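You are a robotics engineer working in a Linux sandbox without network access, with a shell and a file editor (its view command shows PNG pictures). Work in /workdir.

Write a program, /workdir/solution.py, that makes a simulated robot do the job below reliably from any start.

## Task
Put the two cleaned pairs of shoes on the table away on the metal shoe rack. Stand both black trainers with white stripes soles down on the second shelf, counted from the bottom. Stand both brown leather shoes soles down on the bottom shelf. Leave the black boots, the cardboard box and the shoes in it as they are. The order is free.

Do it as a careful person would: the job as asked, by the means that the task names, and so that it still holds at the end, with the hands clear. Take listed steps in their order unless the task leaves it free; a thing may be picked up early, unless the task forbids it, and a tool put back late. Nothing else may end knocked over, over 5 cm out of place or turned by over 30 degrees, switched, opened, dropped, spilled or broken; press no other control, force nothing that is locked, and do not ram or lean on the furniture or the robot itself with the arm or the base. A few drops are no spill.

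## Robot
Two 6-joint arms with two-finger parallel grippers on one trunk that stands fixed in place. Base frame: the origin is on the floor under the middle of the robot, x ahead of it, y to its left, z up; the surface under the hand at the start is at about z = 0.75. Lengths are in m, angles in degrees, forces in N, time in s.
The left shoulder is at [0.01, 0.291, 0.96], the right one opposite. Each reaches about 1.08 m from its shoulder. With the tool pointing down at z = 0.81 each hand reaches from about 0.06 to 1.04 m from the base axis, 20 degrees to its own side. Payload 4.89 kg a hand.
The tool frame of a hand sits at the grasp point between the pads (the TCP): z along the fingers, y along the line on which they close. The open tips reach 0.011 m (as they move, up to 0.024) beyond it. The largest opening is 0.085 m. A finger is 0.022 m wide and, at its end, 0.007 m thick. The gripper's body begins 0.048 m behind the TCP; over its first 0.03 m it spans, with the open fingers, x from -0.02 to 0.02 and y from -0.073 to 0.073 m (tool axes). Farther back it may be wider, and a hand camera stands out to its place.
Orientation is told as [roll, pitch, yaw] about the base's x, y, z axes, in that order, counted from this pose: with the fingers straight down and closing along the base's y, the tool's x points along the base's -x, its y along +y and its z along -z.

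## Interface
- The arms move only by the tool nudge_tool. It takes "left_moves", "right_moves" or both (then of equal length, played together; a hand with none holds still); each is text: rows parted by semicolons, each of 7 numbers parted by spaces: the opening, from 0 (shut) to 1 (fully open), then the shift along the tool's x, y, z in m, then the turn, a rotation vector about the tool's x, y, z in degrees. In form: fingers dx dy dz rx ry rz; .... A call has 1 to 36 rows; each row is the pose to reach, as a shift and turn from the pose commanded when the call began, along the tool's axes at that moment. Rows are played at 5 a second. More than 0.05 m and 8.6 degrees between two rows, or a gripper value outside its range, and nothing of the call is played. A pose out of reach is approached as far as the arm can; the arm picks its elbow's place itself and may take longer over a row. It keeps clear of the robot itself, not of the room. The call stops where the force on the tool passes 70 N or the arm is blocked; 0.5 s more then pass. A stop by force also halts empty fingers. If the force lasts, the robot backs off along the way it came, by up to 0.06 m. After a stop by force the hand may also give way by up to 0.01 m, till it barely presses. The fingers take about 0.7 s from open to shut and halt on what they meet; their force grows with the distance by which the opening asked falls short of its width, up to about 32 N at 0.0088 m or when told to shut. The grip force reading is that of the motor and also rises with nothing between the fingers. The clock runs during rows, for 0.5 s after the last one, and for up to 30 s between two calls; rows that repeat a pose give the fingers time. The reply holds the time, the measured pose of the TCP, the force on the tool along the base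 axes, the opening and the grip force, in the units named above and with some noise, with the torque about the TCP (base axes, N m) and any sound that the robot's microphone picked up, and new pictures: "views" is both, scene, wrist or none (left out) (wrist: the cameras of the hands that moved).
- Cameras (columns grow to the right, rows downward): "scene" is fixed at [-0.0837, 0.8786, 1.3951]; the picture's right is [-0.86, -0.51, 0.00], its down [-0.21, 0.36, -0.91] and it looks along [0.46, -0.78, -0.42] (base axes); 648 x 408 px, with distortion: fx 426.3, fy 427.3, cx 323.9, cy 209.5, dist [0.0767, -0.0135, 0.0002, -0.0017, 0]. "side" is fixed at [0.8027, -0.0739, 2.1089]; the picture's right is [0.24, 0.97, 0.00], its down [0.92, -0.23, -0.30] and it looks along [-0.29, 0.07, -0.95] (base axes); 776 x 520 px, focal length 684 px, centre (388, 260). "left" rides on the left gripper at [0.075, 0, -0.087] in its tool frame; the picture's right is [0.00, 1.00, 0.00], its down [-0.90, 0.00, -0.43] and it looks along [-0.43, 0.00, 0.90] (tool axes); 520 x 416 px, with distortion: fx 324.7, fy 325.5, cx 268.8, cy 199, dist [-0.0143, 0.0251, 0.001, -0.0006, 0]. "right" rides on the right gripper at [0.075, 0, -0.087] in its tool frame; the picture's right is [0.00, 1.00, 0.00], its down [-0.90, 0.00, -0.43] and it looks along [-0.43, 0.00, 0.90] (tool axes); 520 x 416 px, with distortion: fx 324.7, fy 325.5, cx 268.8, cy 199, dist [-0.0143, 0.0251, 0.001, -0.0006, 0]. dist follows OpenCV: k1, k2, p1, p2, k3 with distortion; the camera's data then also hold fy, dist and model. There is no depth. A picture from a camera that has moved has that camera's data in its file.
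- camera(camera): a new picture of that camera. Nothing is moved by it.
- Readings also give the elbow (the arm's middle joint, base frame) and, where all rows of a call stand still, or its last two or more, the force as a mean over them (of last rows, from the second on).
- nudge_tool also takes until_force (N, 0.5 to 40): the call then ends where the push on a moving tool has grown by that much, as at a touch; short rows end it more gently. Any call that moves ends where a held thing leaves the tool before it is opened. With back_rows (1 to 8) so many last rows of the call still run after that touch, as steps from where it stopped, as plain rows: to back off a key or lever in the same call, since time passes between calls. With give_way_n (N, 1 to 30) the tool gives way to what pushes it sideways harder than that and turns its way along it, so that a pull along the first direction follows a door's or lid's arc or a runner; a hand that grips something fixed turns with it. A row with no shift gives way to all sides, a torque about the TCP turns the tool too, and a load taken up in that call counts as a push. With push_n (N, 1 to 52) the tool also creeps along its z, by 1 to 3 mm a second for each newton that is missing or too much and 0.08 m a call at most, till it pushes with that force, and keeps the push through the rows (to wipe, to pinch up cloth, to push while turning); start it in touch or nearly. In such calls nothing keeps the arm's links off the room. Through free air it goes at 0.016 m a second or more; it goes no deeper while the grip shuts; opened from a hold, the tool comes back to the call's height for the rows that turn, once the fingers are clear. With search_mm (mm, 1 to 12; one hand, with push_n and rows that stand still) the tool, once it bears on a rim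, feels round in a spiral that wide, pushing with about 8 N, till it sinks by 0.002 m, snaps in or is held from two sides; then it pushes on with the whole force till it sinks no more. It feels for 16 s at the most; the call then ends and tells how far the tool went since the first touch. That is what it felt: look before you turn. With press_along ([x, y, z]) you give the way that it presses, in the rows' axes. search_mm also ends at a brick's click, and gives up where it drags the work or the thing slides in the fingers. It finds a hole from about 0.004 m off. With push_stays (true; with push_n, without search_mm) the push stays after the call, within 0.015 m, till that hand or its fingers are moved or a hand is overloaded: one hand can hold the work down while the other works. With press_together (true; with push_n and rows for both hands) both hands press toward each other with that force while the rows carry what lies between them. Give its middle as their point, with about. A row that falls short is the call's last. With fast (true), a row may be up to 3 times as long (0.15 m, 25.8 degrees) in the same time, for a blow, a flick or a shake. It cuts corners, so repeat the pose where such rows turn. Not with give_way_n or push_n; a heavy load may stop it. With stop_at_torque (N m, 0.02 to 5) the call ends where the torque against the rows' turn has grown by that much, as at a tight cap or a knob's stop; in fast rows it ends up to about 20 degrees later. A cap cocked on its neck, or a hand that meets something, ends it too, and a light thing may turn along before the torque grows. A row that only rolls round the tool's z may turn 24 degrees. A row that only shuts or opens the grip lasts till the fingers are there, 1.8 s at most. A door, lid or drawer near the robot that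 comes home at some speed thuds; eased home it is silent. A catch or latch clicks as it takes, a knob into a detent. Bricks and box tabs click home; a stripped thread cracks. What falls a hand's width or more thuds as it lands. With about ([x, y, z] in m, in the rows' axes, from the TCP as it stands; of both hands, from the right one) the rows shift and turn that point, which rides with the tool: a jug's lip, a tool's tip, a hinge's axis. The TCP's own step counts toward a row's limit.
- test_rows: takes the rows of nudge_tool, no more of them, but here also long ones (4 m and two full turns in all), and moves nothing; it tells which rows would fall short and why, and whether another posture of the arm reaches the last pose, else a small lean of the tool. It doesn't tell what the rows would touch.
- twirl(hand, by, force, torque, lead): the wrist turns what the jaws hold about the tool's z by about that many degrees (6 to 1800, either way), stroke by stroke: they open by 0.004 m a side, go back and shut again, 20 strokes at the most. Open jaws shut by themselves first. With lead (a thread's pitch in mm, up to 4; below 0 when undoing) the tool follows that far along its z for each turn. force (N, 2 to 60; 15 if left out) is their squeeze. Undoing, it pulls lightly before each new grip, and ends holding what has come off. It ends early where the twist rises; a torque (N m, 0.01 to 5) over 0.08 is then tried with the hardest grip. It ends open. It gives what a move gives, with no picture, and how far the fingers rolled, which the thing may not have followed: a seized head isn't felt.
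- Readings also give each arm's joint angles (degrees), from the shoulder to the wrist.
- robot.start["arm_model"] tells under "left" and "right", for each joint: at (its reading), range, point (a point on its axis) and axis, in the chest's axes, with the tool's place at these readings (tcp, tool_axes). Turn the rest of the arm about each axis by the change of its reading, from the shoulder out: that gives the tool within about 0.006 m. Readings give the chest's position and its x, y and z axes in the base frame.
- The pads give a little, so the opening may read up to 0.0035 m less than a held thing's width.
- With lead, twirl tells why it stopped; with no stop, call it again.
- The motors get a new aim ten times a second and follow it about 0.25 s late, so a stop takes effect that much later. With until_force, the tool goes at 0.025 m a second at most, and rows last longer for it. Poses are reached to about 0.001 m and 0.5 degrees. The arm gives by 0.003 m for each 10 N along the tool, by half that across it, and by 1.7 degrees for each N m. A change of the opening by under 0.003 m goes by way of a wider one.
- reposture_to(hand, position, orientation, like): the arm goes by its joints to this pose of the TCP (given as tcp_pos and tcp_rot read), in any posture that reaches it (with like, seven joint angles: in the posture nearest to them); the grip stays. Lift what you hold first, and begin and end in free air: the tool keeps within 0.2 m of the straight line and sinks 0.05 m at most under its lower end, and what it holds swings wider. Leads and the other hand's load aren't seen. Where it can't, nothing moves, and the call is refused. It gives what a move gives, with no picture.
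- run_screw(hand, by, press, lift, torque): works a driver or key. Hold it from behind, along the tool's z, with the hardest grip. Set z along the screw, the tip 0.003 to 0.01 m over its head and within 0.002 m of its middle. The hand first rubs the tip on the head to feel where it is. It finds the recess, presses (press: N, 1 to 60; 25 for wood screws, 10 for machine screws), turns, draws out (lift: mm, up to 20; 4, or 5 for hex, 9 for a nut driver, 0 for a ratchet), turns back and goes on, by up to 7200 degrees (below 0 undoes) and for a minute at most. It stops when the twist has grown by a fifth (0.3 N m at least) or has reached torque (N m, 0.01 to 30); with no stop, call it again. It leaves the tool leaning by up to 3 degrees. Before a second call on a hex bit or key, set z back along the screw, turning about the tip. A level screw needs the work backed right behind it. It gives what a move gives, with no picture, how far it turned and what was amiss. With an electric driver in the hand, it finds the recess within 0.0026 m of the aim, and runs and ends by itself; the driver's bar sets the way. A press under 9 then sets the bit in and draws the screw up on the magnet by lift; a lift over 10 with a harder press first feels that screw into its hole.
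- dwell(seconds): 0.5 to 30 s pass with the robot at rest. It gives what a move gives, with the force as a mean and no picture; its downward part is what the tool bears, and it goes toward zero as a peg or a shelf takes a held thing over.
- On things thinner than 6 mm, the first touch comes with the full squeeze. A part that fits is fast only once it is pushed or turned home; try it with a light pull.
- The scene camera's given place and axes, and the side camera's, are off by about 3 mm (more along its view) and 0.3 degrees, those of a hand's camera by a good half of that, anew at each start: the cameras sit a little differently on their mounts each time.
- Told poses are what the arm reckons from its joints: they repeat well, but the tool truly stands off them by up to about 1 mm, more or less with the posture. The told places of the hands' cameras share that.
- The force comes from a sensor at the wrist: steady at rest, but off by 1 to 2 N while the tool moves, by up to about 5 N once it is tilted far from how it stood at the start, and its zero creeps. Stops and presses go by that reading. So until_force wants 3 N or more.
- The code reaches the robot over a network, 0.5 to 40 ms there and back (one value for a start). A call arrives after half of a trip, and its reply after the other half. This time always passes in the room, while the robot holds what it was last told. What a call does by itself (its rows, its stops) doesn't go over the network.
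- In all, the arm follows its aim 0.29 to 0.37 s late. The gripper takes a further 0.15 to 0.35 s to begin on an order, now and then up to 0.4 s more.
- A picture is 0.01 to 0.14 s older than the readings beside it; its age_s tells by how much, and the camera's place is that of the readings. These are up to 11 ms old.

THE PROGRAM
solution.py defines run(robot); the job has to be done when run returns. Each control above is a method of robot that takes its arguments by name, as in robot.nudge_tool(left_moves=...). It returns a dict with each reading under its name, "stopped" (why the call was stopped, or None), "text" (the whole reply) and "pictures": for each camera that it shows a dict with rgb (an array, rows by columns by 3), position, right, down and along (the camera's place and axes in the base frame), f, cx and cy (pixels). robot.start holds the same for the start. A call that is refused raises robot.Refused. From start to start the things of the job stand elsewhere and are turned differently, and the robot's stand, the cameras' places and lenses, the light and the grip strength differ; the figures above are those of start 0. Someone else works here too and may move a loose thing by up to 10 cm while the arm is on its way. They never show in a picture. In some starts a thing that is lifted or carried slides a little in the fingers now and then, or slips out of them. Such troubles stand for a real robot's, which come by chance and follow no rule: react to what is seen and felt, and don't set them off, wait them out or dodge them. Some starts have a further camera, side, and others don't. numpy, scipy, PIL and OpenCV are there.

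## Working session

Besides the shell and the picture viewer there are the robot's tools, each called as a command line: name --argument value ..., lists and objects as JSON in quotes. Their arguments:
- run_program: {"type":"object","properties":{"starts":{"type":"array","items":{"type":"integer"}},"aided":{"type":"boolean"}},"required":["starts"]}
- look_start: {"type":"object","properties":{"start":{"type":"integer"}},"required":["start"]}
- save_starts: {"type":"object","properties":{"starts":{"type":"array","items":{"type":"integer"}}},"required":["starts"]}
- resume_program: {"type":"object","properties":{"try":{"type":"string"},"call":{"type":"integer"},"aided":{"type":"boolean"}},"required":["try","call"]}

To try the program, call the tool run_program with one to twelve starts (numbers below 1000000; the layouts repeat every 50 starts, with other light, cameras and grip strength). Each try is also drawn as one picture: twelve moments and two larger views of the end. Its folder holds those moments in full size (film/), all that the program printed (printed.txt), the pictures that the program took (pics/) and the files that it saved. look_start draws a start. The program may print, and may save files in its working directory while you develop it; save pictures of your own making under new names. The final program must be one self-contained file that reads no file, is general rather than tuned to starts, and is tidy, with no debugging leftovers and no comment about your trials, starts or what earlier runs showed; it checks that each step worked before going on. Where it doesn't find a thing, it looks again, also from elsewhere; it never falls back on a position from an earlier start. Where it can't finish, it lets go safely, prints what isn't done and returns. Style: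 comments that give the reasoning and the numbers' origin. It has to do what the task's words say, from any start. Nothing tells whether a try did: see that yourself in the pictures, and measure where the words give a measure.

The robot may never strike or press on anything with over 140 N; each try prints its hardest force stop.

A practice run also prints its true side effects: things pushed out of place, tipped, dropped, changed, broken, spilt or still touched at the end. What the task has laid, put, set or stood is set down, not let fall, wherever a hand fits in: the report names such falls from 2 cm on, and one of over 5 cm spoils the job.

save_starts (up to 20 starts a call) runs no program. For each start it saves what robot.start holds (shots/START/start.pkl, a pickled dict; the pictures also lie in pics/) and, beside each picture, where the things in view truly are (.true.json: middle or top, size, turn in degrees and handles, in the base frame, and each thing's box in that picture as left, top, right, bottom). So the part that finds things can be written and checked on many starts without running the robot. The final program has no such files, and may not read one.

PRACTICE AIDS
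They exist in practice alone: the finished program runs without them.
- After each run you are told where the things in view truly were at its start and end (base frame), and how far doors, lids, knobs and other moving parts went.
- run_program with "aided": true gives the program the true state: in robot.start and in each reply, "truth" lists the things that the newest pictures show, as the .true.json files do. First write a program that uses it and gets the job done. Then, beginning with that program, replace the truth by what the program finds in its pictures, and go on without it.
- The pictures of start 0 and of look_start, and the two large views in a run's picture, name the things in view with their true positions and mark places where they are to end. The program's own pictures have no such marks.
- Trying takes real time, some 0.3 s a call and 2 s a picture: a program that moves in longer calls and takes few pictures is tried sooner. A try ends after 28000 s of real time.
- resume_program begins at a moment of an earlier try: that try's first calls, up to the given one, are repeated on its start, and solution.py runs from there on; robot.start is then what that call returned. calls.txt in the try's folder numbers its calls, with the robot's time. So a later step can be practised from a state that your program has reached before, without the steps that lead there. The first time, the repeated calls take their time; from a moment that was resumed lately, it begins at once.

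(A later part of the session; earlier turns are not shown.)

```bash
cd /workdir && cat src/p5_room.py src/p6_drive.py
```

```text
# --------------------------------------------------------------------------
# The arms as balls, the room as boxes, and routes between them
# --------------------------------------------------------------------------

# From robot.start["arm_model"], for the right arm; the left one is its mirror image.
SHOULDER = np.array([0.06, -0.42, 0.96])
UPPER_ARM, FOREARM, WRIST_OFFSET, WRIST_LINK, WRIST_TO_TCP = 0.425, 0.392, 0.134, 0.1, 0.242
# The joints' ranges, narrowed by some degrees and kept away from a stretched elbow or wrist.
JOINT_RANGE = np.array([[-120, 120], [-80, 100], [15, 158], [-55, 262], [22, 158], [-171, 171]])
CAMERA = np.array([0.075, 0, -0.087])           # in the tool frame, as given
CAMERA_AXIS = np.array([-0.43, 0, 0.903])
FULL_OPENING = 0.085
ARM_MARGIN, HAND_MARGIN = 0.015, 0.006


def hand_balls(opening):
    """The gripper in its tool frame (x, y, z, radius), traced from a picture taken by the other hand."""
    half = opening * FULL_OPENING / 2
    side = [(0, half + 0.007, z, 0.012) for z in (0.011, -0.002, -0.015)]
    side += [(0, half + 0.016, -0.034, 0.02), (0, 0.032 + 0.75 * half, -0.048, 0.017),
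             (0, 0.043 + half / 2, -0.068, 0.019), (0, 0.018, -0.095, 0.028)]
    middle = [(0, 0, -0.068, 0.022), (0, 0, -0.125, 0.04), (0, 0, -0.165, 0.04),
              (-0.043, 0, -0.092, 0.017), (-0.043, 0, -0.113, 0.017),       # the box on its back
              (0.082, 0, -0.098, 0.022), (0.05, 0, -0.115, 0.012)]          # the camera and its stalk
    return np.vstack([side, np.array(side) * (1, -1, 1, 1), middle])


def carried(poses, balls):
    """Balls given in the tool frame, for each of the tool's poses."""
    centres = np.einsum("nij,kj->nki", poses[:, :3, :3], balls[:, :3]) + poses[:, None, :3, 3]
    return np.concatenate([centres, np.broadcast_to(balls[:, 3:], centres.shape[:2] + (1,))], axis=2)


def posture(hand, poses):
    """Joint angles (NaN if out of reach) and the arm's balls, in the elbow-up posture that it starts in."""
    mirror = np.array([1, -1 if hand == "left" else 1, 1])
    across, along = poses[:, :3, 0] * mirror, poses[:, :3, 2] * mirror
    wrist = poses[:, :3, 3] * mirror - WRIST_TO_TCP * along - SHOULDER
    up = np.array([0, 0, 1.0])
    with np.errstate(invalid="ignore"):
        pan = np.arctan2(wrist[:, 1], wrist[:, 0]) - np.arcsin(WRIST_OFFSET / np.hypot(wrist[:, 0], wrist[:, 1]))
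        ahead = np.column_stack([np.cos(pan), np.sin(pan), 0 * pan])
        inward = np.cross(up, ahead)
        link = unit(np.cross(along, inward))
        bend = wrist - WRIST_LINK * link
        out, height = np.sum(bend * ahead, axis=1), bend[:, 2]
        elbow = np.arccos((out ** 2 + height ** 2 - UPPER_ARM ** 2 - FOREARM ** 2) / (2 * UPPER_ARM * FOREARM))
        lift = np.arctan2(out, height) - np.arctan2(FOREARM * np.sin(elbow), UPPER_ARM + FOREARM * np.cos(elbow))
        joints = np.degrees(np.column_stack([
            pan, lift, elbow, lift + elbow + np.arctan2(link[:, 2], np.sum(link * ahead, axis=1)),
            np.arccos(np.sum(along * inward, axis=1)),
            np.arctan2(np.sum(np.cross(across, link) * along, axis=1), -np.sum(link * across, axis=1))]))
    knee = UPPER_ARM * (np.sin(lift)[:, None] * ahead + np.cos(lift)[:, None] * up)
    base = 0 * wrist
    tubes = [(base - 0.08 * up, base + 0.07 * inward, 0.07, 2),                     # from, to, radius, balls
             (base + 0.138 * inward, knee + 0.138 * inward, 0.06, 7),
             (knee + 0.07 * inward, knee, 0.06, 2),
             (knee, bend - WRIST_OFFSET * inward, 0.045, 8),
             (bend - 0.15 * inward, bend, 0.043, 4),
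             (bend - 0.02 * link, wrist, 0.043, 3),
             (wrist - 0.02 * along, wrist + 0.04 * along, 0.043, 2)]
    balls = [np.column_stack([(a + (b - a) * t + SHOULDER) * mirror, np.full(len(a), radius)])
             for a, b, radius, count in tubes for t in np.linspace(0, 1, count)]
    return joints, np.stack(balls, axis=1)


INNER_ARM = 16      # so many of the arm's balls lie far enough from the hand to be hit by it


def boxes(*rows):
    """Rows of x, y and z ranges as lower and upper corners."""
    return np.array(rows, float).reshape(-1, 3, 2).transpose(0, 2, 1)


# The rack's frame lies on the floor under the middle of its shelves, x into the rack.
# All sizes were measured in pictures.
SHELF_TOPS = TABLE + 0.121 + 0.175 * np.arange(4)
SHELF_OF = {"leather": SHELF_TOPS[0], "trainer": SHELF_TOPS[1]}
RODS, ROD_RADIUS = np.array([-0.12, -0.04, 0.04, 0.12]), 0.006
POST_X, POST_Y = 0.135, 0.325
SHELF_FRONT, SHELF_HALF_WIDTH = -0.15, 0.305
TABLE_X, TABLE_Y = (-0.557, 0.16), (-0.34, 0.875)
FURNITURE = boxes(
    (*TABLE_X, *TABLE_Y, 0, TABLE),
    (-2, 2, -1, -0.6, 0, 3), (0.16, 1, -2, 2, 0, 3),                                # the walls
    *[(-0.126, 0.126, -0.32, 0.32, top - 2 * ROD_RADIUS, top) for top in SHELF_TOPS],
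    (-0.147, 0.147, 0.305, 0.342, TABLE, 1.55), (-0.147, 0.147, -0.342, -0.305, TABLE, 1.55),
    (-0.2, 0.16, -0.6, -0.34, 0.95, 1.2),                                           # a charger's lead
    (-0.16, 0.15, -0.3, -0.05, SHELF_TOPS[2], SHELF_TOPS[3]),                       # the boots
    (-0.25, 0.16, 0.375, 0.75, TABLE, 1.045), (-0.25, 0.16, 0.34, 0.38, 0.85, 1.045),       # the box
    (-0.315, -0.25, 0.43, 0.73, 0.86, 0.96), (-0.285, -0.25, 0.39, 0.73, 0.96, 1.045),      # its front flap
    (-0.5, -0.4, 0.52, 0.86, TABLE, 0.83))                                          # the brushes
STAND = boxes((-0.12, 0.17, -0.56, 0.56, 0, 0.79), (-0.13, -0.05, -0.04, 0.04, 0.8, 1.7),
              (-0.15, 0.05, -0.1, 0.1, 1.55, 1.85))


def box_distance(balls, pose, corners):
    """Least room between each pose's balls and some boxes that are given in a frame."""
    local = place(inverse(pose), balls[..., :3])[..., None, :]
    beyond = np.maximum(corners[:, 0] - local, local - corners[:, 1])
    distance = np.linalg.norm(np.maximum(beyond, 0), axis=-1) + np.minimum(beyond.max(axis=-1), 0)
    return (distance.min(axis=-1) - balls[..., 3]).min(axis=-1)


def ball_distance(a, b):
    apart = np.linalg.norm(a[:, :, None, :3] - b[:, None, :, :3], axis=-1)
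    return (apart - a[:, :, None, 3] - b[:, None, :, 3]).min(axis=(1, 2))


def load_balls(shape, in_tool, swing=0.09):
    """A held shoe in the tool frame; it may hang askew by 5 degrees (0.09 rad) about the fingers."""
    points = place(in_tool, shape.hull)
    return np.column_stack([points, 0.004 + swing * np.linalg.norm(points, axis=1)])


def heading_of(pose):
    return np.degrees(np.arctan2(-pose[0, 1], pose[1, 1]))


def blend(a, b, shares, pivot, spin=None):
    """Poses from a to b. The pivot goes straight and the turn about the vertical is kept
    apart from the tilt, so a level shoe stays level; spin tells which way round."""
    if spin is None:
        spin = wrap(heading_of(b) - heading_of(a))
    shares = np.asarray(shares)[:, None]
    rest = Rotation.from_matrix((turn("z", -spin) @ b)[:3, :3] @ a[:3, :3].T).as_rotvec()
    rotations = (Rotation.from_rotvec(shares * (0, 0, np.radians(spin))) * Rotation.from_rotvec(shares * rest))
    poses = np.tile(np.eye(4), (len(shares), 1, 1))
    poses[:, :3, :3] = rotations.as_matrix() @ a[:3, :3]
    poses[:, :3, 3] = place(a, pivot) * (1 - shares) + place(b, pivot) * shares - poses[:, :3, :3] @ pivot
    return poses


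@dataclass
class Leg:
    """One straight piece of a route."""
    start: np.ndarray
    end: np.ndarray
    pivot: tuple = (0.0, 0.0, 0.0)
    spin: float = None

    def at(self, shares):
        return blend(self.start, self.end, shares, np.array(self.pivot), self.spin)

    def extent(self):
        """Length of the TCP's way, and the angle turned."""
        poses = self.at(np.linspace(0, 1, 7))
        return np.sum([gap(a, b) for a, b in zip(poses, poses[1:])], axis=0)

    def poses(self, step=0.025, angle=6.0):
        length, turned = self.extent()
        return self.at(np.linspace(0, 1, int(max(length / step, turned / angle)) + 2))


@dataclass
class Space:
    """What one arm has to keep clear of."""
    hand: str
    rack: np.ndarray
    shoes: list
    other_arm: np.ndarray
    opening: float

    def things_distance(self, balls):
        room = np.minimum(box_distance(balls, self.rack, FURNITURE), box_distance(balls, np.eye(4), STAND))
        for shoe in self.shoes:
            room = np.minimum(room, box_distance(balls, shoe.pose, shoe.shape.boxes))
        return room

    def room(self, poses, load=None):
        """Least room beyond the margins over a run of poses; below zero they won't do."""
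        poses = np.reshape(poses, (-1, 4, 4))
        joints, arm = posture(self.hand, poses)
        within = np.all((joints > JOINT_RANGE[:, 0]) & (joints < JOINT_RANGE[:, 1]))
        if not within or np.abs(np.diff(joints, axis=0)).max(initial=0) > 25:
            return -1.0
        held = hand_balls(self.opening) + (0, 0, 0, HAND_MARGIN)
        held = carried(poses, held if load is None else np.vstack([held, load]))
        moving = np.concatenate([arm[:, 3:] + (0, 0, 0, ARM_MARGIN), held], axis=1)
        # The robot keeps clear of itself and would stop short, so its own parts get a wider berth.
        return min(self.things_distance(moving).min(), ball_distance(held, arm[:, :INNER_ARM]).min() - 0.015,
                   ball_distance(moving, self.other_arm[None]).min() - 0.025)

    def route(self, start, goal, load=None, tries=60):
        """Legs from start to goal, or None. Straight if it can be, else up and over, else by random detours."""
        pivot = np.array([0, 0, -0.12]) if load is None else load[:, :3].mean(axis=0)
        at_start, at_goal = self.room(start, load), self.room(goal, load)
        if at_goal < 0:
            return None
        short = wrap(heading_of(goal) - heading_of(start))
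        spins = [short, short - np.copysign(360, short)] if abs(short) > 50 else [short]
        random = np.random.default_rng(0)
        best, best_cost = None, np.inf
        for attempt in range(tries):
            spin = spins[attempt % len(spins)]
            stage = attempt // len(spins)
            stops = [(start, 0.0), (goal, 1.0)]
            if stage > 0:
                rise = 0.04 * (stage - 1) if stage < 6 else random.uniform(0, 0.25)
                level = max(start[2, 3], goal[2, 3]) + rise
                stops[1:1] = [(shift(z=level - start[2, 3]) @ start, 0.0), (shift(z=level - goal[2, 3]) @ goal, 1.0)]
            if stage >= 6:
                share = random.choice([0, 0.5, 1])
                middle = blend(stops[1][0], stops[2][0], [share], pivot, spin)[0]
                where = start[:3, 3] + (goal[:3, 3] - start[:3, 3]) * random.uniform(0, 1) - middle[:3, 3]
                aside = shift(where[0] + random.uniform(-0.2, 0.1), where[1] + random.uniform(-0.2, 0.2))
                stops[2:2] = [(aside @ middle, share)]
                stops = [stop for i, stop in enumerate(stops) if i not in (1, 3) or random.random() < 0.6]
            legs = [Leg(a, b, pivot, spin * (v - u)) for (a, u), (b, v) in zip(stops, stops[1:])
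                    if u != v or gap(a, b)[0] > 0.001]
            cost = sum(leg.extent() @ (1, 0.001) + 0.03 for leg in legs)
            for i, leg in enumerate(legs):
                if cost >= best_cost:
                    break
                poses = leg.poses()
                room = self.room(poses, load)
                if room < (min(0, max(at_start, -0.1) - 0.002) if i == 0 else 0):
                    cost = np.inf
                # A little detour for more room is worth it, and so is keeping a shoe over the table.
                cost += 10 * max(0, min(0.025, at_start, at_goal) - room)
                if load is not None:
                    middles = place(inverse(self.rack), poses[:, :3, :3] @ pivot + poses[:, :3, 3])
                    cost += 5 * max(0, TABLE_X[0] + 0.06 - middles[:, 0].min())
            if cost < best_cost:
                best, best_cost = legs, cost
            if best is not None and (stage >= 16 or best_cost < 1.1 * Leg(start, goal).extent() @ (1, 0.001) + 0.1):
                break
        return best


# --------------------------------------------------------------------------
# Driving the robot
# --------------------------------------------------------------------------

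class Setback(Exception):
    """A step didn't work; the job takes a new look and plans again."""


class Arms:
    """Moves given as poses in the base frame, and the newest readings."""

    def __init__(self, robot):
        self.robot = robot
        self.readings = robot.start
        self.opening = {hand: 1.0 for hand in HANDS}

    def pose(self, hand):
        rotation = Rotation.from_euler("xyz", self.readings[f"{hand}_tcp_rot"], degrees=True).as_matrix()
        return frame(self.readings[f"{hand}_tcp_pos"], rotation) @ FINGERS_DOWN

    def width(self, hand):
        return self.readings[f"{hand}_opening"]

    def balls(self, hand):
        pose = self.pose(hand)[None]
        gripper = carried(pose, hand_balls(self.width(hand) / FULL_OPENING))
        return np.vstack([np.nan_to_num(posture(hand, pose)[1][0]), gripper[0]])

    def wrench(self, hand):
        """Force and torque on the tool at rest."""
        self.readings = self.robot.dwell(seconds=0.6)
        return np.array(self.readings[f"{hand}_contact_force"]), np.array(self.readings[f"{hand}_moment"])

    def view(self, camera):
        view = View(self.robot.camera(camera=camera)["pictures"][camera])
        for hand in HANDS:
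            view.hide(self.balls(hand))
        return view

    def play(self, hand, poses, **options):
        """One call through these poses; tells why it stopped early, if it did."""
        here = inverse(self.pose(hand))
        rows = []
        for pose in poses:
            step = here @ pose
            numbers = (self.opening[hand], *step[:3, 3], *Rotation.from_matrix(step[:3, :3]).as_rotvec(degrees=True))
            rows.append(" ".join(f"{number:.5f}" for number in numbers))
        self.readings = self.robot.nudge_tool(**{f"{hand}_moves": "; ".join(rows)}, **options)
        return self.readings["stopped"]

    def set_fingers(self, hand, opening):
        self.opening[hand] = opening
        self.play(hand, [self.pose(hand)])

    def follow(self, hand, legs, step=0.04, angle=7.0):
        """Run legs through free air, easing in and out of each so that no corner is cut and no load jerked."""
        for leg in legs:
            leg = Leg(self.pose(hand), leg.end, leg.pivot, leg.spin)
            if leg.spin is not None:
                leg.spin += wrap(heading_of(leg.end) - heading_of(leg.start) - leg.spin)
            length, turned = leg.extent()
            rows = int(1.6 * max(length / step, turned / angle)) + 2    # easing makes the middle 1.57 times as fast
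            calls = -(-rows // 36)
            rows = -(-rows // calls)
            eased = (1 - np.cos(np.pi * np.arange(1, rows + 1) / rows)) / 2
            for call in range(calls):
                stopped = self.play(hand, leg.at((call + eased) / calls))
                if stopped:
                    raise Setback(f"the {hand} arm was stopped: {stopped}")
            distance, twist = gap(self.pose(hand), leg.end)
            if distance > 0.012 or twist > 4:
                raise Setback(f"the {hand} hand fell short by {distance:.3f} m and {twist:.0f} degrees")

    def move(self, hand, goal, step=0.04):
        self.follow(hand, [Leg(self.pose(hand), goal)], step)

    def feel(self, hand, goal, force, step=0.004):
        """Go slowly toward the goal until something pushes back; tells how far from it the hand ends."""
        start = self.pose(hand)
        length, turned = gap(start, goal)
        rows = int(np.clip(max(length / step, turned / 2), 2, 36))
        self.play(hand, Leg(start, goal).at(np.arange(1, rows + 1) / rows), until_force=force)
        return gap(self.pose(hand), goal)[0]
```

```bash
cd /workdir && cat src/p7_plan.py src/p8_job.py
```

```text
# --------------------------------------------------------------------------
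# Choosing what to do next
# --------------------------------------------------------------------------

# The fingers pinch one side of the collar. The weight hangs 6 cm ahead of them and would
# turn the shoe in the pads, so each grip sits where the heel then bears against the finger.
# Rows: TCP in the shoe's frame (x, y, z), the tool's pitch, the wall's angle to the shoe's axis.
# Only the first, flat grip fits under the shelf above; the steeper ones need less room behind the heel.
GRIPS = {"trainer": [(-0.072, 0.028, 0.093, 44, -4), (-0.100, 0.028, 0.090, 8, 2)],
         "leather": [(-0.068, 0.026, 0.064, 45, -3), (-0.075, 0.026, 0.059, 20, -4), (-0.088, 0.026, 0.061, 4, 0)]}
WALL_LEAN = 6           # the collar leans inward by this much
PINCH_OPENING = 0.34    # 29 mm: the inner finger then runs down the middle of the 45 mm opening
APPROACH = 0.1          # from here the fingertips clear the heel and the camera sees the opening
PAIR_SPACING = 0.17     # leaves room for the gripper's knuckles beside the first shoe
PARKED = {"left": tool_pose((0.26, 0.56, 1.28), 20), "right": tool_pose((0.30, -0.36, 1.30), 0)}


def grips_of(kind, flat_only=False):
    """Tool poses in the shoe's frame; a steep hand may also turn its camera toward the toe."""
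    poses = []
    for x, y, z, pitch, angle in GRIPS[kind][:1 if flat_only else None]:
        for side in (1, -1):
            pose = tool_pose((x, side * y, z), side * angle, pitch, side * WALL_LEAN)
            poses += [pose] if pitch > 10 else [pose, pose @ turn("z", 180)]
    return poses


def backed(pose, distance=APPROACH):
    return pose @ shift(z=-distance)


def looking(target, heading, elevation, distance):
    """Tool pose whose camera sees the target 8 degrees off its axis, on the side away from the fingers."""
    aside = np.degrees(np.arcsin(-CAMERA_AXIS[0])) - 8
    pose = tool_pose((0, 0, 0), heading, 90 - aside - elevation)
    sight = np.array([-np.sin(np.radians(aside)), 0, np.cos(np.radians(aside))])
    return shift(*target) @ pose @ shift(*-(CAMERA + distance * sight))


def insertion(rack, shape, depth, y):
    """The shoe's poses on its way onto its shelf: in front of the rack, nearly in, just above the rods.

    It goes in high and toe up, as far as the 16 cm between two shelves allow, because a
    shoe only ever sags in the fingers. It comes down as the gripper nears the rod above."""
    top = SHELF_OF[shape.kind]
    high = min(0.04, 0.148 - shape.height)
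    return [rack @ shift(x, y, top + z) @ turn("y", -toe_up) for x, z, toe_up in (
        (RODS[0] - 0.045 - shape.length / 2, high + 0.004, 3), (depth - 0.04, high, 2), (depth, 0.009, 0))]


@dataclass
class Plan:
    hand: str
    shoe: Shoe
    grip: np.ndarray        # the tool in the shoe's frame
    goal: np.ndarray        # where the shoe is to stand
    on_rack: bool


class Planner:
    def __init__(self, rack, shoes):
        self.rack, self.shoes = rack, shoes

    def space(self, hand, without=None, opening=PINCH_OPENING):
        parked = PARKED[OTHER[hand]][None]
        other = np.vstack([posture(OTHER[hand], parked)[1][0], carried(parked, hand_balls(1.0))[0]])
        return Space(hand, self.rack, [shoe for shoe in self.shoes if shoe is not without], other, opening)

    def reach_room(self, hand, shoe, grip, pose=None):
        """Room for the hand on its last stretch to a grip, the shoe being where it is or at pose."""
        tool = (shoe.pose if pose is None else pose) @ grip
        return self.space(hand, shoe).room(Leg(backed(tool), tool).at([0, 0.35, 0.7, 1]))

    def clear_above(self, hand, shoe, pose, grip):
        """The lowest tool pose straight above a grip at which the held shoe is clear of everything."""
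        space, tool = self.space(hand, shoe), pose @ grip
        load = load_balls(shoe.shape, inverse(grip))
        for height in (0.04, 0.07, 0.1, 0.13, 0.16):
            raised = shift(z=height) @ tool
            if space.room(raised) < 0:
                return None
            if space.room(raised, load) >= 0:
                return raised
        return None

    def slots(self, kind):
        """Places along the shelf, best first: a pair stands side by side, about the middle if it can."""
        mates = [place(inverse(self.rack), shoe.middle)[1] for shoe in self.shoes
                 if shoe.kind == kind and shelf_under(self.rack, shoe) == SHELF_OF[kind]]
        if mates:
            wanted = [mates[0] + side * (PAIR_SPACING + more) for more in (0, 0.04, 0.08, 0.14) for side in (1, -1)]
        else:
            wanted = [side * y for y in (PAIR_SPACING / 2, 0.14, 0.2, 0.0) for side in (1, -1)]
        return [y for y in wanted if abs(y) < SHELF_HALF_WIDTH - 0.09]

    def way_in(self, hand, shoe, grip, y):
        """How deep this grip can set the shoe into the rack at y, or None.

        The gripper meets the front rod of the shelf above before the shoe is fully in."""
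        space = self.space(hand, shoe)
        for depth in np.arange(-0.02, -0.052, -0.005):
            tools = [pose @ grip for pose in insertion(self.rack, shoe.shape, depth, y)]
            down = shift(z=-0.009) @ tools[-1]
            path = np.concatenate([Leg(a, b).poses() for a, b in zip(tools, tools[1:])]
                                  + [Leg(down, backed(down)).poses()])
            if space.room(path) >= 0:
                sole = carried(path, load_balls(shoe.shape, inverse(grip), swing=0.02))
                beside = [box_distance(sole, other.pose, other.shape.boxes).min() for other in space.shoes]
                return depth if min(beside, default=1) > 0 else None
        return None

    def to_rack(self, shoe, pose=None, shunned=()):
        """A plan that takes the shoe straight to its shelf, from where it is or from pose."""
        pose = shoe.pose if pose is None else pose
        options = [(self.reach_room(hand, shoe, grip, pose), hand, grip)
                   for hand in HANDS for grip in grips_of(shoe.kind, flat_only=True)]
        options = [option for option in options if option[0] >= 0]
        options.sort(key=lambda option: (was_tried(shunned, shoe, *option[1:]), -min(option[0], 0.02),
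                                         (option[1] == "left") != (pose[1, 3] > 0)))
        for _, hand, grip in options:
            raised = self.clear_above(hand, shoe, pose, grip)
            for y in self.slots(shoe.kind) if raised is not None else ():
                depth = self.way_in(hand, shoe, grip, y)
                if depth is None:
                    continue
                entry = insertion(self.rack, shoe.shape, depth, y)[0] @ grip
                if self.space(hand, shoe).route(raised, entry, load_balls(shoe.shape, inverse(grip)), tries=16):
                    return Plan(hand, shoe, grip, self.rack @ shift(depth, y, SHELF_OF[shoe.kind]), True)
        return None

    def free_spots(self, shoe):
        """Places on the table, toe toward the rack, that the shoe fits in; near and straight ones first."""
        spots = []
        outline = np.column_stack([shoe.shape.hull, np.full(len(shoe.shape.hull), 0.025)])
        others = self.space("left", shoe)
        for x, y, yaw in itertools.product((-0.305, -0.345, -0.385), np.arange(-0.24, 0.37, 0.04),
                                           (0, 20, -20, 40, -40, 60, -60)):
            pose = self.rack @ standing(x, y, TABLE, yaw)
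            # Lifted by its own margin, so that the table top doesn't count as being in the way.
            if others.things_distance(carried((shift(z=0.027) @ pose)[None], outline))[0] >= 0:
                if place(inverse(self.rack) @ pose, shoe.shape.hull)[:, 1].min() > TABLE_Y[0] + 0.02:
                    spots.append((np.linalg.norm(pose[:2, 3] - shoe.pose[:2, 3]) + 0.003 * abs(yaw), pose))
        return [pose for _, pose in sorted(spots, key=lambda spot: spot[0])]

    def to_table(self, shoe, shunned=()):
        """A plan that turns the shoe and sets it down where the flat grip has room."""
        options = [(self.reach_room(hand, shoe, grip), hand, grip) for hand in HANDS for grip in grips_of(shoe.kind)]
        options = [(room, hand, grip, self.clear_above(hand, shoe, shoe.pose, grip))
                   for room, hand, grip in options if room >= 0]
        options = [option for option in options if option[3] is not None]
        options.sort(key=lambda option: (was_tried(shunned, shoe, *option[1:3]), -min(option[0], 0.015),
                                         (option[1] == "left") != (shoe.pose[1, 3] > 0)))
        routes = 0
        for spot in self.free_spots(shoe) if options else ():
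            if max(self.reach_room(hand, shoe, grip, spot)
                   for hand in HANDS for grip in grips_of(shoe.kind, flat_only=True)) < 0.012:
                continue
            for _, hand, grip, raised in options:
                above = self.reach_room(hand, shoe, grip, spot) >= 0 and self.clear_above(hand, shoe, spot, grip)
                if not isinstance(above, np.ndarray):
                    continue
                routes += 1
                if routes > 60:
                    return None
                if self.space(hand, shoe).route(raised, above, load_balls(shoe.shape, inverse(grip)), tries=16):
                    if self.to_rack(shoe, spot):
                        return Plan(hand, shoe, grip, spot, False)
                    break
        return None

    def next_plan(self, shunned=()):
        """Shoes that can go straight in go first, which also makes room to turn the others."""
        waiting = [shoe for shoe in self.shoes if not is_put_away(self.rack, shoe)]
        waiting.sort(key=lambda shoe: shoe.pose[0, 3])
        for make in (self.to_rack, self.to_table):
            for shoe in waiting:
                plan = make(shoe, shunned=shunned)
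                if plan:
                    return plan
        return None


def was_tried(plans, shoe, hand, grip):
    """How often this grip has already failed on a shoe at about this place."""
    return sum(plan.hand == hand and np.allclose(plan.grip, grip) and gap(plan.shoe.pose, shoe.pose)[0] < 0.02
               for plan in plans)


def shelf_under(rack, shoe):
    """Height of the shelf that the shoe is on, or None."""
    x, y, z = place(inverse(rack), shoe.middle)
    below = [top for top in SHELF_TOPS if top < z]
    return below[-1] if below and x > RODS[0] and abs(y) < SHELF_HALF_WIDTH else None


def is_put_away(rack, shoe):
    return shelf_under(rack, shoe) == SHELF_OF[shoe.kind] and tilt_of(shoe.pose) < 15


# --------------------------------------------------------------------------
# The job
# --------------------------------------------------------------------------

class Job:
    def __init__(self, robot):
        self.arms = Arms(robot)
        # Until the rack is found, keep off all the room that it could take up.
        self.rack = shift(x=0.76)
        self.shoes = []
        self.failed = []

    # ---- getting about

    def space(self, hand, without=None):
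        return Space(hand, self.rack, [shoe for shoe in self.shoes if shoe is not without],
                     self.arms.balls(OTHER[hand]), self.arms.opening[hand])

    def try_travel(self, hand, goal, opening=None):
        """Take the empty hand to the goal if there is a free way."""
        space = self.space(hand)
        space.opening = max(space.opening, opening or 0)
        legs = space.route(self.arms.pose(hand), goal)
        if legs is None:
            return False
        self.arms.opening[hand] = space.opening if opening is None else opening
        self.arms.follow(hand, [leg for leg in legs if leg.extent() @ (1, 0.001) > 0.004])
        return True

    def travel(self, hand, goal, opening=None):
        if not self.try_travel(hand, goal, opening):
            raise Setback(f"there is no free way for the {hand} hand")

    def park(self, hand):
        self.travel(hand, PARKED[hand], 1.0)

    def look(self, hand, target, sights):
        """A picture of the target from the first free one of (heading, elevation, distance), or None."""
        for sight in sights:
            if self.try_travel(hand, looking(target, *sight), 1.0):
                return self.arms.view(hand)
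        return None

    # ---- looking

    def rack_views(self):
        views = []
        for hand, side in zip(HANDS, (1, -1)):
            self.travel(hand, tool_pose((0.38, side * 0.2, 1.2), 0, 38), 1.0)
            views.append(self.arms.view(hand))
        return views

    def table_views(self):
        views = []
        for hand, y in zip(HANDS, (0.25, -0.13)):
            target = place(self.rack, (-0.36, y, TABLE))
            sights = [(0, elevation, distance) for elevation in (86, 80, 72) for distance in (0.58, 0.5)]
            views.append(self.look(hand, target, sights))
        return [view for view in views if view]

    def look_at_load(self, plan, shoe):
        side = 1 if plan.hand == "right" else -1
        sights = [(-side * heading, elevation, distance) for distance in (0.38, 0.46)
                  for elevation in (40, 55, 70) for heading in (75, 55, 35)]
        return self.look(OTHER[plan.hand], shoe.middle, sights)

    # ---- moving one shoe

    def pick(self, plan):
        hand, arms = plan.hand, self.arms
        self.park(OTHER[hand])
        self.travel(hand, backed(plan.shoe.pose @ plan.grip), PINCH_OPENING)
        self.check_place(plan)
        tool = plan.shoe.pose @ plan.grip
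        arms.move(hand, backed(tool, 0.075))
        short = arms.feel(hand, tool, 6, step=0.005)
        print("short", round(short, 4), arms.readings["stopped"] is not None)
        if short > 0.014:
            arms.move(hand, backed(tool), step=0.02)
            raise Setback("the fingers met something above the collar")
        if arms.readings["stopped"]:
            arms.move(hand, backed(arms.pose(hand), 0.003))
        grip = inverse(plan.shoe.pose) @ arms.pose(hand)
        self.empty = arms.wrench(hand)
        arms.set_fingers(hand, 0.0)
        print("width", arms.width(hand))
        if not 0.004 < arms.width(hand) < 0.02:
            arms.set_fingers(hand, PINCH_OPENING)
            arms.move(hand, backed(tool), step=0.02)
            raise Setback("the fingers didn't close on the collar")
        return grip

    def carry(self, plan, grip, goal):
        hand, arms = plan.hand, self.arms
        legs = self.space(hand, plan.shoe).route(arms.pose(hand), goal, load_balls(plan.shoe.shape, inverse(grip)))
        if legs is None:
            raise Setback("there is no free way for the shoe")
        arms.follow(hand, legs, step=0.035, angle=6.5)

    def set_down(self, plan, grip):
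        hand, arms = plan.hand, self.arms
        short = arms.feel(hand, shift(z=-0.015) @ plan.goal @ grip, 7, step=0.002)
        print("down at", round(short - 0.015, 4), arms.readings[hand + "_contact_force"])
        self.note(plan, grip, "down")
        arms.set_fingers(hand, PINCH_OPENING)
        arms.move(hand, backed(arms.pose(hand)), step=0.02)
        plan.shoe.pose = plan.goal

    def move_shoe(self, plan):
        hand, arms, shoe = plan.hand, self.arms, plan.shoe
        planner = Planner(self.rack, self.shoes)
        grip = self.pick(plan)
        self.note(plan, grip, "closed")
        raised = planner.clear_above(hand, shoe, shoe.pose, plan.grip)
        rise = 0.1 if raised is None else raised[2, 3] - (shoe.pose @ plan.grip)[2, 3]
        arms.move(hand, shift(z=rise) @ arms.pose(hand), step=0.025)
        self.note(plan, grip, "lifted")
        if plan.on_rack:
            depth, y = (inverse(self.rack) @ plan.goal)[:2, 3]
            entry, nearly, above = insertion(self.rack, shoe.shape, depth, y)
            self.carry(plan, grip, entry @ grip)
            self.note(plan, grip, "entry")
            for pose in (nearly, above):
                short = arms.feel(hand, pose @ grip, 9, step=0.007 if pose is nearly else 0.004)
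                print("in", round(short, 4))
                if short > 0.012:
                    raise Setback("the shoe caught on the rack")
        else:
            above = planner.clear_above(hand, shoe, plan.goal, plan.grip)
            self.carry(plan, grip, above @ inverse(plan.grip) @ grip)
            self.note(plan, grip, "above")
            arms.move(hand, shift(z=0.025) @ plan.goal @ grip, step=0.02)
        self.set_down(plan, grip)
        self.note(plan, grip, "released")
        if plan.on_rack:
            self.push_home(hand, shoe)

    def push_home(self, hand, shoe):
        arms = self.arms
        heel = place(inverse(self.rack) @ shoe.pose, (-shoe.shape.length / 2, 0, 0))
        # At this pitch the fingertips reach 20 mm ahead of the TCP and meet the heel just above its sole.
        start, end = (self.rack @ tool_pose((x - 0.02, heel[1], SHELF_OF[shoe.kind] + 0.04), 0, 42)
                      for x in (heel[0] - 0.03, SHELF_FRONT))
        if heel[0] < SHELF_FRONT - 0.008 and self.try_travel(hand, start, 0.25):
            print("push", round(arms.feel(hand, end, 12), 4))
            arms.move(hand, backed(shift(x=-0.02) @ end, 0.02))
            shoe.pose = shift(SHELF_FRONT - heel[0]) @ shoe.pose

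    def do(self):
        self.locate_rack()
        self.survey()
        for _ in range(14):
            plan = Planner(self.rack, self.shoes).next_plan(self.failed)
            if plan is None:
                break
            print("plan", plan.hand, plan.shoe.kind, plan.shoe.pose[:2, 3].round(3), round(yaw_of(plan.shoe.pose)),
                  plan.grip[:2, 3], plan.on_rack, (inverse(self.rack) @ plan.goal)[:2, 3].round(3),
                  round(yaw_of(plan.goal)), self.arms.readings["time"])
            try:
                self.move_shoe(plan)
            except Setback as setback:
                print("setback:", setback)
                self.failed.append(plan)
                if self.arms.opening[plan.hand] == 0:
                    if self.arms.width(plan.hand) > 0.003:
                        return
                    self.arms.move(plan.hand, backed(self.arms.pose(plan.hand)))
                self.park(plan.hand)
                self.survey()
        for hand in HANDS:
            self.park(hand)
```

```bash
cd /workdir && cat src/p2_shape.py src/p3_see.py
```

```text
# --------------------------------------------------------------------------
# The two kinds of shoe
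# --------------------------------------------------------------------------

# Cross-sections of a left shoe from heel to toe in mm, measured in close-up
# pictures. The shoe's frame lies under its middle, x toward the toe. Columns:
#   the sole:      x, centre line, half width, underside, upper edge
#   the top line:  x, centre line, half width of opening or lacing, height, rise of the tongue
SECTIONS = {
    "trainer": """
        -143   1   0   7  42  -129   2   0 128   0
        -139   1  13   6  42  -129   2   6 125   0
        -135   1  26   5  43  -127   2  12 118   0
        -123   1  38   3  43  -117   2  20 108   0
        -105   1  43   0  39  -103   1  24  98   0
         -85   1  44   0  38   -85   1  23  96   0
         -52   3  41   0  34   -48   1  21 105   5
         -26   5  40   0  32   -27   1  11 112   0
           0   6  44   0  30     0   1  13 103   0
          45   2  55   0  25    41   0  10  80   0
          80  -2  55   1  26    75  -1   0  72   0
         110  -5  47   5  28   100  -2   0  66   0
         129  -7  30  10  31   112  -3   0  61   0
         142  -7  17  16  29   118  -3   0  57   0
         146  -7   0  19  29   118  -3   0  55   0""",
    "leather": """
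        -132   1   0   1  25  -128   2   0  81   0
        -129   1  10   0  25  -125   2   8  80   0
        -124   1  22   1  24  -122   2  14  80   0
        -115   1  30   0  25  -113   1  19  80   0
        -100   3  35   0  24  -100   1  21  74   0
         -80   4  35   0  23   -80   1  23  73   0
         -52   4  36   0  21   -50   1  20  78   6
         -22   5  35   5  18   -20   1   8  84   0
           0   6  37   4  18     0   2  11  79   0
          47   1  45   0  16    47   1  11  57   0
          75  -2  44   1  17    70   0   0  54   0
         100  -4  38   7  17    90  -1   0  47   0
         118  -7  26  11  18   100  -2   0  43   0
         129  -7  12  11  18   105  -2   0  41   0
         131  -7   0  12  17   109  -2   0  39   0""",
}
TONGUE_ROW, LACES_ROW, VAMP_ROW = 6, 7, 9       # where the opening, the collar and the lacing end
COLLAR_THICKNESS = {"trainer": 0.010, "leather": 0.004}

BACKGROUND, UPPER, SOLE, COLLAR, INSIDE, LACING, TREAD = range(7)
# Which parts look lighter than which; parts of equal rank show no dependable edge between them.
TONE = {"trainer": np.array([0, 1, 2, 2, 1, 1, 1]),
        "leather": np.array([0, 3, 3, 3, 1, 2, 3])}


class Shape:
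    """Surface of one shoe as quads, each labelled with the part that it belongs to."""

    def __init__(self, kind, foot):
        self.kind, self.foot = kind, foot       # foot: +1 left, -1 right (the mirror image)
        table = np.array(SECTIONS[kind].split(), float).reshape(-1, 10) / 1000
        self.length, self.width, self.height = np.ptp(table[:, 0]), 2 * table[:, 2].max(), table[:, 8].max()
        rows = np.arange(0, len(table) - 0.9, 0.5)
        columns = PchipInterpolator(np.arange(len(table)), table)(rows).T[:, :, None]
        x, centre, half, under, welt, top_x, top_centre, mouth, top, tongue = columns

        # Half a section: across the tread, up the sole, up the upper along a
        # superellipse, then a lid over the opening, which looks dark from all sides.
        collar = COLLAR_THICKNESS[kind] / (top - welt)
        rise = np.hstack([np.array([0, 0.3, 0.6, 0.8, 1]) * (1 - collar), 1 - collar / 3, np.ones_like(top)])
        foot_x, foot_half = x * (1 - 0.003 / x.max()), half * 0.93      # the sole stands out by 3 mm
        padding = COLLAR_THICKNESS[kind] / np.hypot(foot_x - top_x, foot_half - mouth) * (rows[:, None] < LACES_ROW)
        bulge = np.maximum(np.abs(1 - rise ** 2.4) ** (1 / 2.4), np.minimum(padding, 1) * (rise < 1))
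        xs = np.hstack([x, x, x, top_x + (foot_x - top_x) * bulge, top_x, top_x])
        mid = np.hstack([centre, centre, centre, top_centre + (centre - top_centre) * bulge, top_centre, top_centre])
        out = np.hstack([0 * half, 0.97 * half, half, mouth + (foot_half - mouth) * bulge, mouth / 2, 0 * half])
        zs = np.hstack([under, under, welt, welt + rise * (top - welt), top + 0.75 * tongue, top + tongue])
        bands = np.array([TREAD, SOLE, SOLE] + [UPPER] * 4 + [COLLAR] * 2 + [INSIDE] * 2)
        one, other = (np.stack([xs, foot * (mid + side * out), zs], axis=-1) for side in (1, -1))
        grid = np.hstack([one, other[:, -2::-1]])
        self.quads = np.stack([grid[:-1, :-1], grid[:-1, 1:], grid[1:, 1:], grid[1:, :-1]], axis=2).reshape(-1, 4, 3)
        self.centres = self.quads.mean(axis=1)
        crossed = foot * np.cross(self.quads[:, 2] - self.quads[:, 0], self.quads[:, 3] - self.quads[:, 1])
        self.normals, self.areas = unit(crossed), np.linalg.norm(crossed, axis=1) / 2

        parts = np.tile(np.concatenate([bands, bands[::-1]]), len(rows) - 1)
        row = np.repeat(rows[:-1], 2 * len(bands))
        parts[(parts == COLLAR) & (row >= LACES_ROW)] = UPPER
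        parts[(parts == INSIDE) & (row >= TONGUE_ROW)] = LACING
        parts[(parts == LACING) & (row >= VAMP_ROW)] = UPPER
        self.parts = parts
        self.hull = grid[[0, 4, 8, 11, 14, 16, 18, 20, 22, 24, 28]][:, [1, 5, 9, 13, 17, 21]].reshape(-1, 3)
        # Three boxes (lower and upper corner) that hold it: heel and collar, instep, toe.
        points = grid.reshape(-1, 3)
        pieces = [points[(points[:, 0] >= a) & (points[:, 0] <= b)] for a, b in ((-1, 0.01), (0, 0.065), (0.055, 1))]
        self.boxes = np.array([[piece.min(axis=0), piece.max(axis=0)] for piece in pieces])


SHAPES = {(kind, foot): Shape(kind, foot) for kind in SECTIONS for foot in (1, -1)}


@dataclass(eq=False)
class Shoe:
    shape: Shape
    pose: np.ndarray
    match: float = 0.0      # share of its edges that the pictures bear out, 0 to 1

    @property
    def kind(self):
        return self.shape.kind

    @property
    def middle(self):
        return place(self.pose, (0, 0, self.shape.height / 2))


# --------------------------------------------------------------------------
# Pictures, and fitting a shoe's edges to them
# --------------------------------------------------------------------------

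def sample(image, pixels):
    """Image values at pixel positions of shape (rows, columns, 2); zero outside the image."""
    return cv2.remap(image, pixels.astype(np.float32), None, cv2.INTER_LINEAR)


class View:
    """A picture with its lens distortion taken out, and the place it was taken from."""

    def __init__(self, picture):
        fx, fy = picture["f"], picture.get("fy", picture["f"])
        self.focal, self.centre = np.array([fx, fy]), np.array([picture["cx"], picture["cy"]])
        self.pose = frame(picture["position"], np.stack([picture[k] for k in ("right", "down", "along")], axis=1))
        self.eye = self.pose[:3, 3]
        self.size = picture["rgb"].shape[:2]
        lens = np.array([[fx, 0, picture["cx"]], [0, fy, picture["cy"]], [0, 0, 1]])
        maps = cv2.initUndistortRectifyMap(lens, np.array(picture.get("dist", np.zeros(5)), float), None,
                                           lens, self.size[::-1], cv2.CV_32FC1)
        self.rgb = cv2.remap(np.ascontiguousarray(picture["rgb"]), *maps, cv2.INTER_LINEAR,
                             borderMode=cv2.BORDER_REPLICATE)
        # Logarithms turn brightness and colour cast into mere offsets; the 10 keeps the
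        # grain of the darkest pixels down. Channels: lightness, redness, yellowness.
        red, green, blue = cv2.split(np.log(cv2.GaussianBlur(self.rgb.astype(np.float32), (0, 0), 0.7) + 10))
        self.tones = cv2.merge([(red + green + blue) / 3, cv2.GaussianBlur(red - green, (0, 0), 0.8),
                                cv2.GaussianBlur(green - blue, (0, 0), 0.8)])
        self.clear = np.zeros(self.size, np.uint8)      # 1 where nothing known hides the scene
        self.clear[3:-3, 3:-3] = 1

    def project(self, points):
        local = (points - self.eye) @ self.pose[:3, :3]
        depth = np.maximum(local[..., 2:], 1e-3)
        return local[..., :2] / depth * self.focal + self.centre, depth[..., 0]

    def back_project(self, pixels, depth):
        flat = (pixels - self.centre) / self.focal
        return place(self.pose, np.column_stack([flat, np.ones(len(flat))]) * depth[:, None])

    def hide(self, balls):
        """Blank out what the robot covers; balls are rows of x, y, z and radius."""
        pixels, depth = self.project(balls[:, :3])
        for pixel, z, radius in zip(pixels, depth, balls[:, 3]):
            if z > 1.5 * radius and np.abs(pixel).max() < 2000:
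                cv2.circle(self.clear, tuple(int(v) for v in pixel), int(self.focal[0] * (radius + 0.003) / z), 0, -1)

    def render(self, shape, pose):
        """Which quad of the shape shows at each pixel (-1: none), painted from back to front."""
        pixels, depth = self.project(place(pose, shape.quads))
        facing = np.einsum("ij,ij->i", shape.normals, place(inverse(pose), self.eye) - shape.centres) > 0
        shown = np.flatnonzero(facing & (depth.min(axis=1) > 0.02))
        index = np.full(self.size, -1, np.int32)
        corners = np.round(pixels * 16).astype(np.int32)
        for i in shown[np.argsort(-depth[shown].mean(axis=1))]:
            cv2.fillConvexPoly(index, corners[i], int(i), shift=4)
        return index

    def clear_of(self, shoes, target):
        """The clear mask less those shoes that stand nearer than the target point."""
        clear = self.clear.copy()
        for shoe in shoes:
            if np.linalg.norm(shoe.middle - self.eye) < np.linalg.norm(target - self.eye):
                clear[self.render(shoe.shape, shoe.pose) >= 0] = 0
        return clear


def model_edges(view, shape, pose, clear):
    """Points on the outline and between parts: pixel, outward normal, sign of the step, quad."""
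    index = view.render(shape, pose)
    tone = np.where(index >= 0, TONE[shape.kind][shape.parts[index]], 0).astype(np.uint8)
    found = [np.zeros((0, 6))]
    for rank in range(1, tone.max() + 1):
        for line in cv2.findContours((tone >= rank).astype(np.uint8), cv2.RETR_LIST, cv2.CHAIN_APPROX_NONE)[0]:
            line = line[:, 0]
            if len(line) < 20:
                continue
            tangent = unit(gaussian_filter1d(line.astype(float), 3, axis=0, order=1, mode="wrap"))
            normal = np.column_stack([-tangent[:, 1], tangent[:, 0]])
            beyond = np.clip(np.round(line + 2 * normal).astype(int), 0, np.array(view.size[::-1]) - 1)
            beyond = tone[beyond[:, 1], beyond[:, 0]]
            # The background may be lighter or darker, so the outline has no sign.
            keep = (clear[line[:, 1], line[:, 0]] > 0) & (beyond == rank - 1)
            rows = np.column_stack([line, normal, np.full(len(line), rank > 1), index[line[:, 1], line[:, 0]]])
            found.append(rows[keep])
    found = np.vstack(found)
    found = found[::max(2, len(found) // 260)]
    return found[:, :2], found[:, 2:4], -found[:, 4], found[:, 5].astype(int)


def picture_edges(view, pixels, normals, signs, reach):
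    """The five clearest steps across each model edge: their offsets in pixels and strengths (0 to 1)."""
    offsets = np.arange(-reach - 2, reach + 3)
    line = pixels[:, None] + offsets[:, None] * normals[:, None]
    sideways = 1.5 * np.column_stack([-normals[:, 1], normals[:, 0]])[:, None]
    profile = sum(sample(view.tones, line + k * sideways) for k in (-1, 0, 1)) / 3
    step = profile[:, 2:] - profile[:, :-2]
    size = np.where(signs[:, None] == 0, np.linalg.norm(step * (1, 2, 1.5), axis=2), signs[:, None] * step[..., 0])
    before, here, after = size[:, :-2], size[:, 1:-1], size[:, 2:]
    peaks = np.where((here > before) & (here >= after) & (sample(view.clear, line[:, 2:-2]) > 0), here, 0)
    where = offsets[2:-2] + (before - after) / (2 * np.minimum(before - 2 * here + after, -1e-6))
    best = np.argsort(-peaks, axis=1)[:, :5]
    peaks = np.maximum(np.take_along_axis(peaks, best, 1), 0)
    # A step of 12 % counts half: wood grain stays below that, a shoe's edge lies above.
    return np.take_along_axis(where, best, 1), peaks ** 2 / (peaks ** 2 + 0.12 ** 2)


def edge_terms(views, clears, shoe, reach):
    """For all views: how each edge point moves with the pose, and the steps found near it, in m."""
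    terms = []
    for view, clear in zip(views, clears):
        pixels, normals, signs, quads = model_edges(view, shoe.shape, shoe.pose, clear)
        if len(pixels) < 10:
            continue
        depth = view.project(place(shoe.pose, shoe.shape.centres[quads]))[1]
        points = view.back_project(pixels, depth)
        scale = depth / view.focal[0]
        slant = -np.sum(normals * (pixels - view.centre) / view.focal, axis=1)
        push = np.column_stack([normals, slant]) @ view.pose[:3, :3].T
        where, strength = picture_edges(view, pixels, normals, signs, int(np.clip(reach / np.median(scale), 4, 45)))
        # An edge is good to 1.2 pixels, and to the 1.2 mm that the shape tables are good to.
        terms.append((np.hstack([push, np.cross(points - shoe.middle, push)]), where * scale[:, None], strength,
                      np.hypot(1.2 * scale, 0.0012)))
    return [np.concatenate(column) for column in zip(*terms)]


def agreement(moved, where, strength, blur):
    return strength * np.exp(-0.5 * ((where - moved[..., None]) / blur[:, None]) ** 2)


ON_LEVEL = np.array([1, 1, 0, 0, 0, 9.0])       # a shoe that stands may slide and turn;
IN_AIR = np.array([1, 1, 1, 9.0, 9.0, 9.0])     # 9 rad per m moves its ends as far as its middle


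def fit_shoe(views, shoe, reach, freedom=ON_LEVEL, others=()):
    """Move the shoe by up to about reach so that its edges lie on those in the pictures."""
    clears = [view.clear_of(others, shoe.middle) for view in views]
    shoe = Shoe(shoe.shape, shoe.pose)
    random = np.random.default_rng(0)
    for spread in (reach / 2, reach / 5, 0.001):
        terms = edge_terms(views, clears, shoe, 2.5 * spread + 0.005)
        if not terms:
            return shoe
        slope, where, strength, fine = terms
        slope = slope * freedom
        # Random tries get past the wrong edges; reweighted least squares then settles on the right ones.
        tries = np.vstack([np.zeros(6), random.normal(0, spread, (400 if spread > 0.001 else 0, 6))])
        blur = np.hypot(fine, spread / 3)
        scores = agreement(tries @ slope.T, where, strength, blur).max(axis=2).mean(axis=1)
        settled = []
        for move in tries[np.argsort(-scores)[:4]]:
            for width in np.geomspace(spread / 3, 0.0003, 8):
                blur = np.hypot(fine, width)
                pull = agreement(slope @ move, where, strength, blur)
                pull /= (pull.sum(axis=1, keepdims=True) + 0.3) * blur[:, None] ** 2
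                # Neighbouring points err alike, so 20 of them count as one against the expected spread.
                normal = slope.T @ (slope * pull.sum(axis=1)[:, None]) + 20 * np.eye(6) / max(spread, 0.003) ** 2
                move = np.linalg.solve(normal, slope.T @ (pull * where).sum(axis=1))
            settled.append((agreement(slope @ move, where, strength, fine).max(axis=1).mean(), move * freedom))
        match, move = max(settled, key=lambda entry: entry[0])
        about = frame(shoe.middle + move[:3], Rotation.from_rotvec(move[3:]).as_matrix())
        shoe = Shoe(shoe.shape, about @ shift(*-shoe.middle) @ shoe.pose, match)
    return shoe
```

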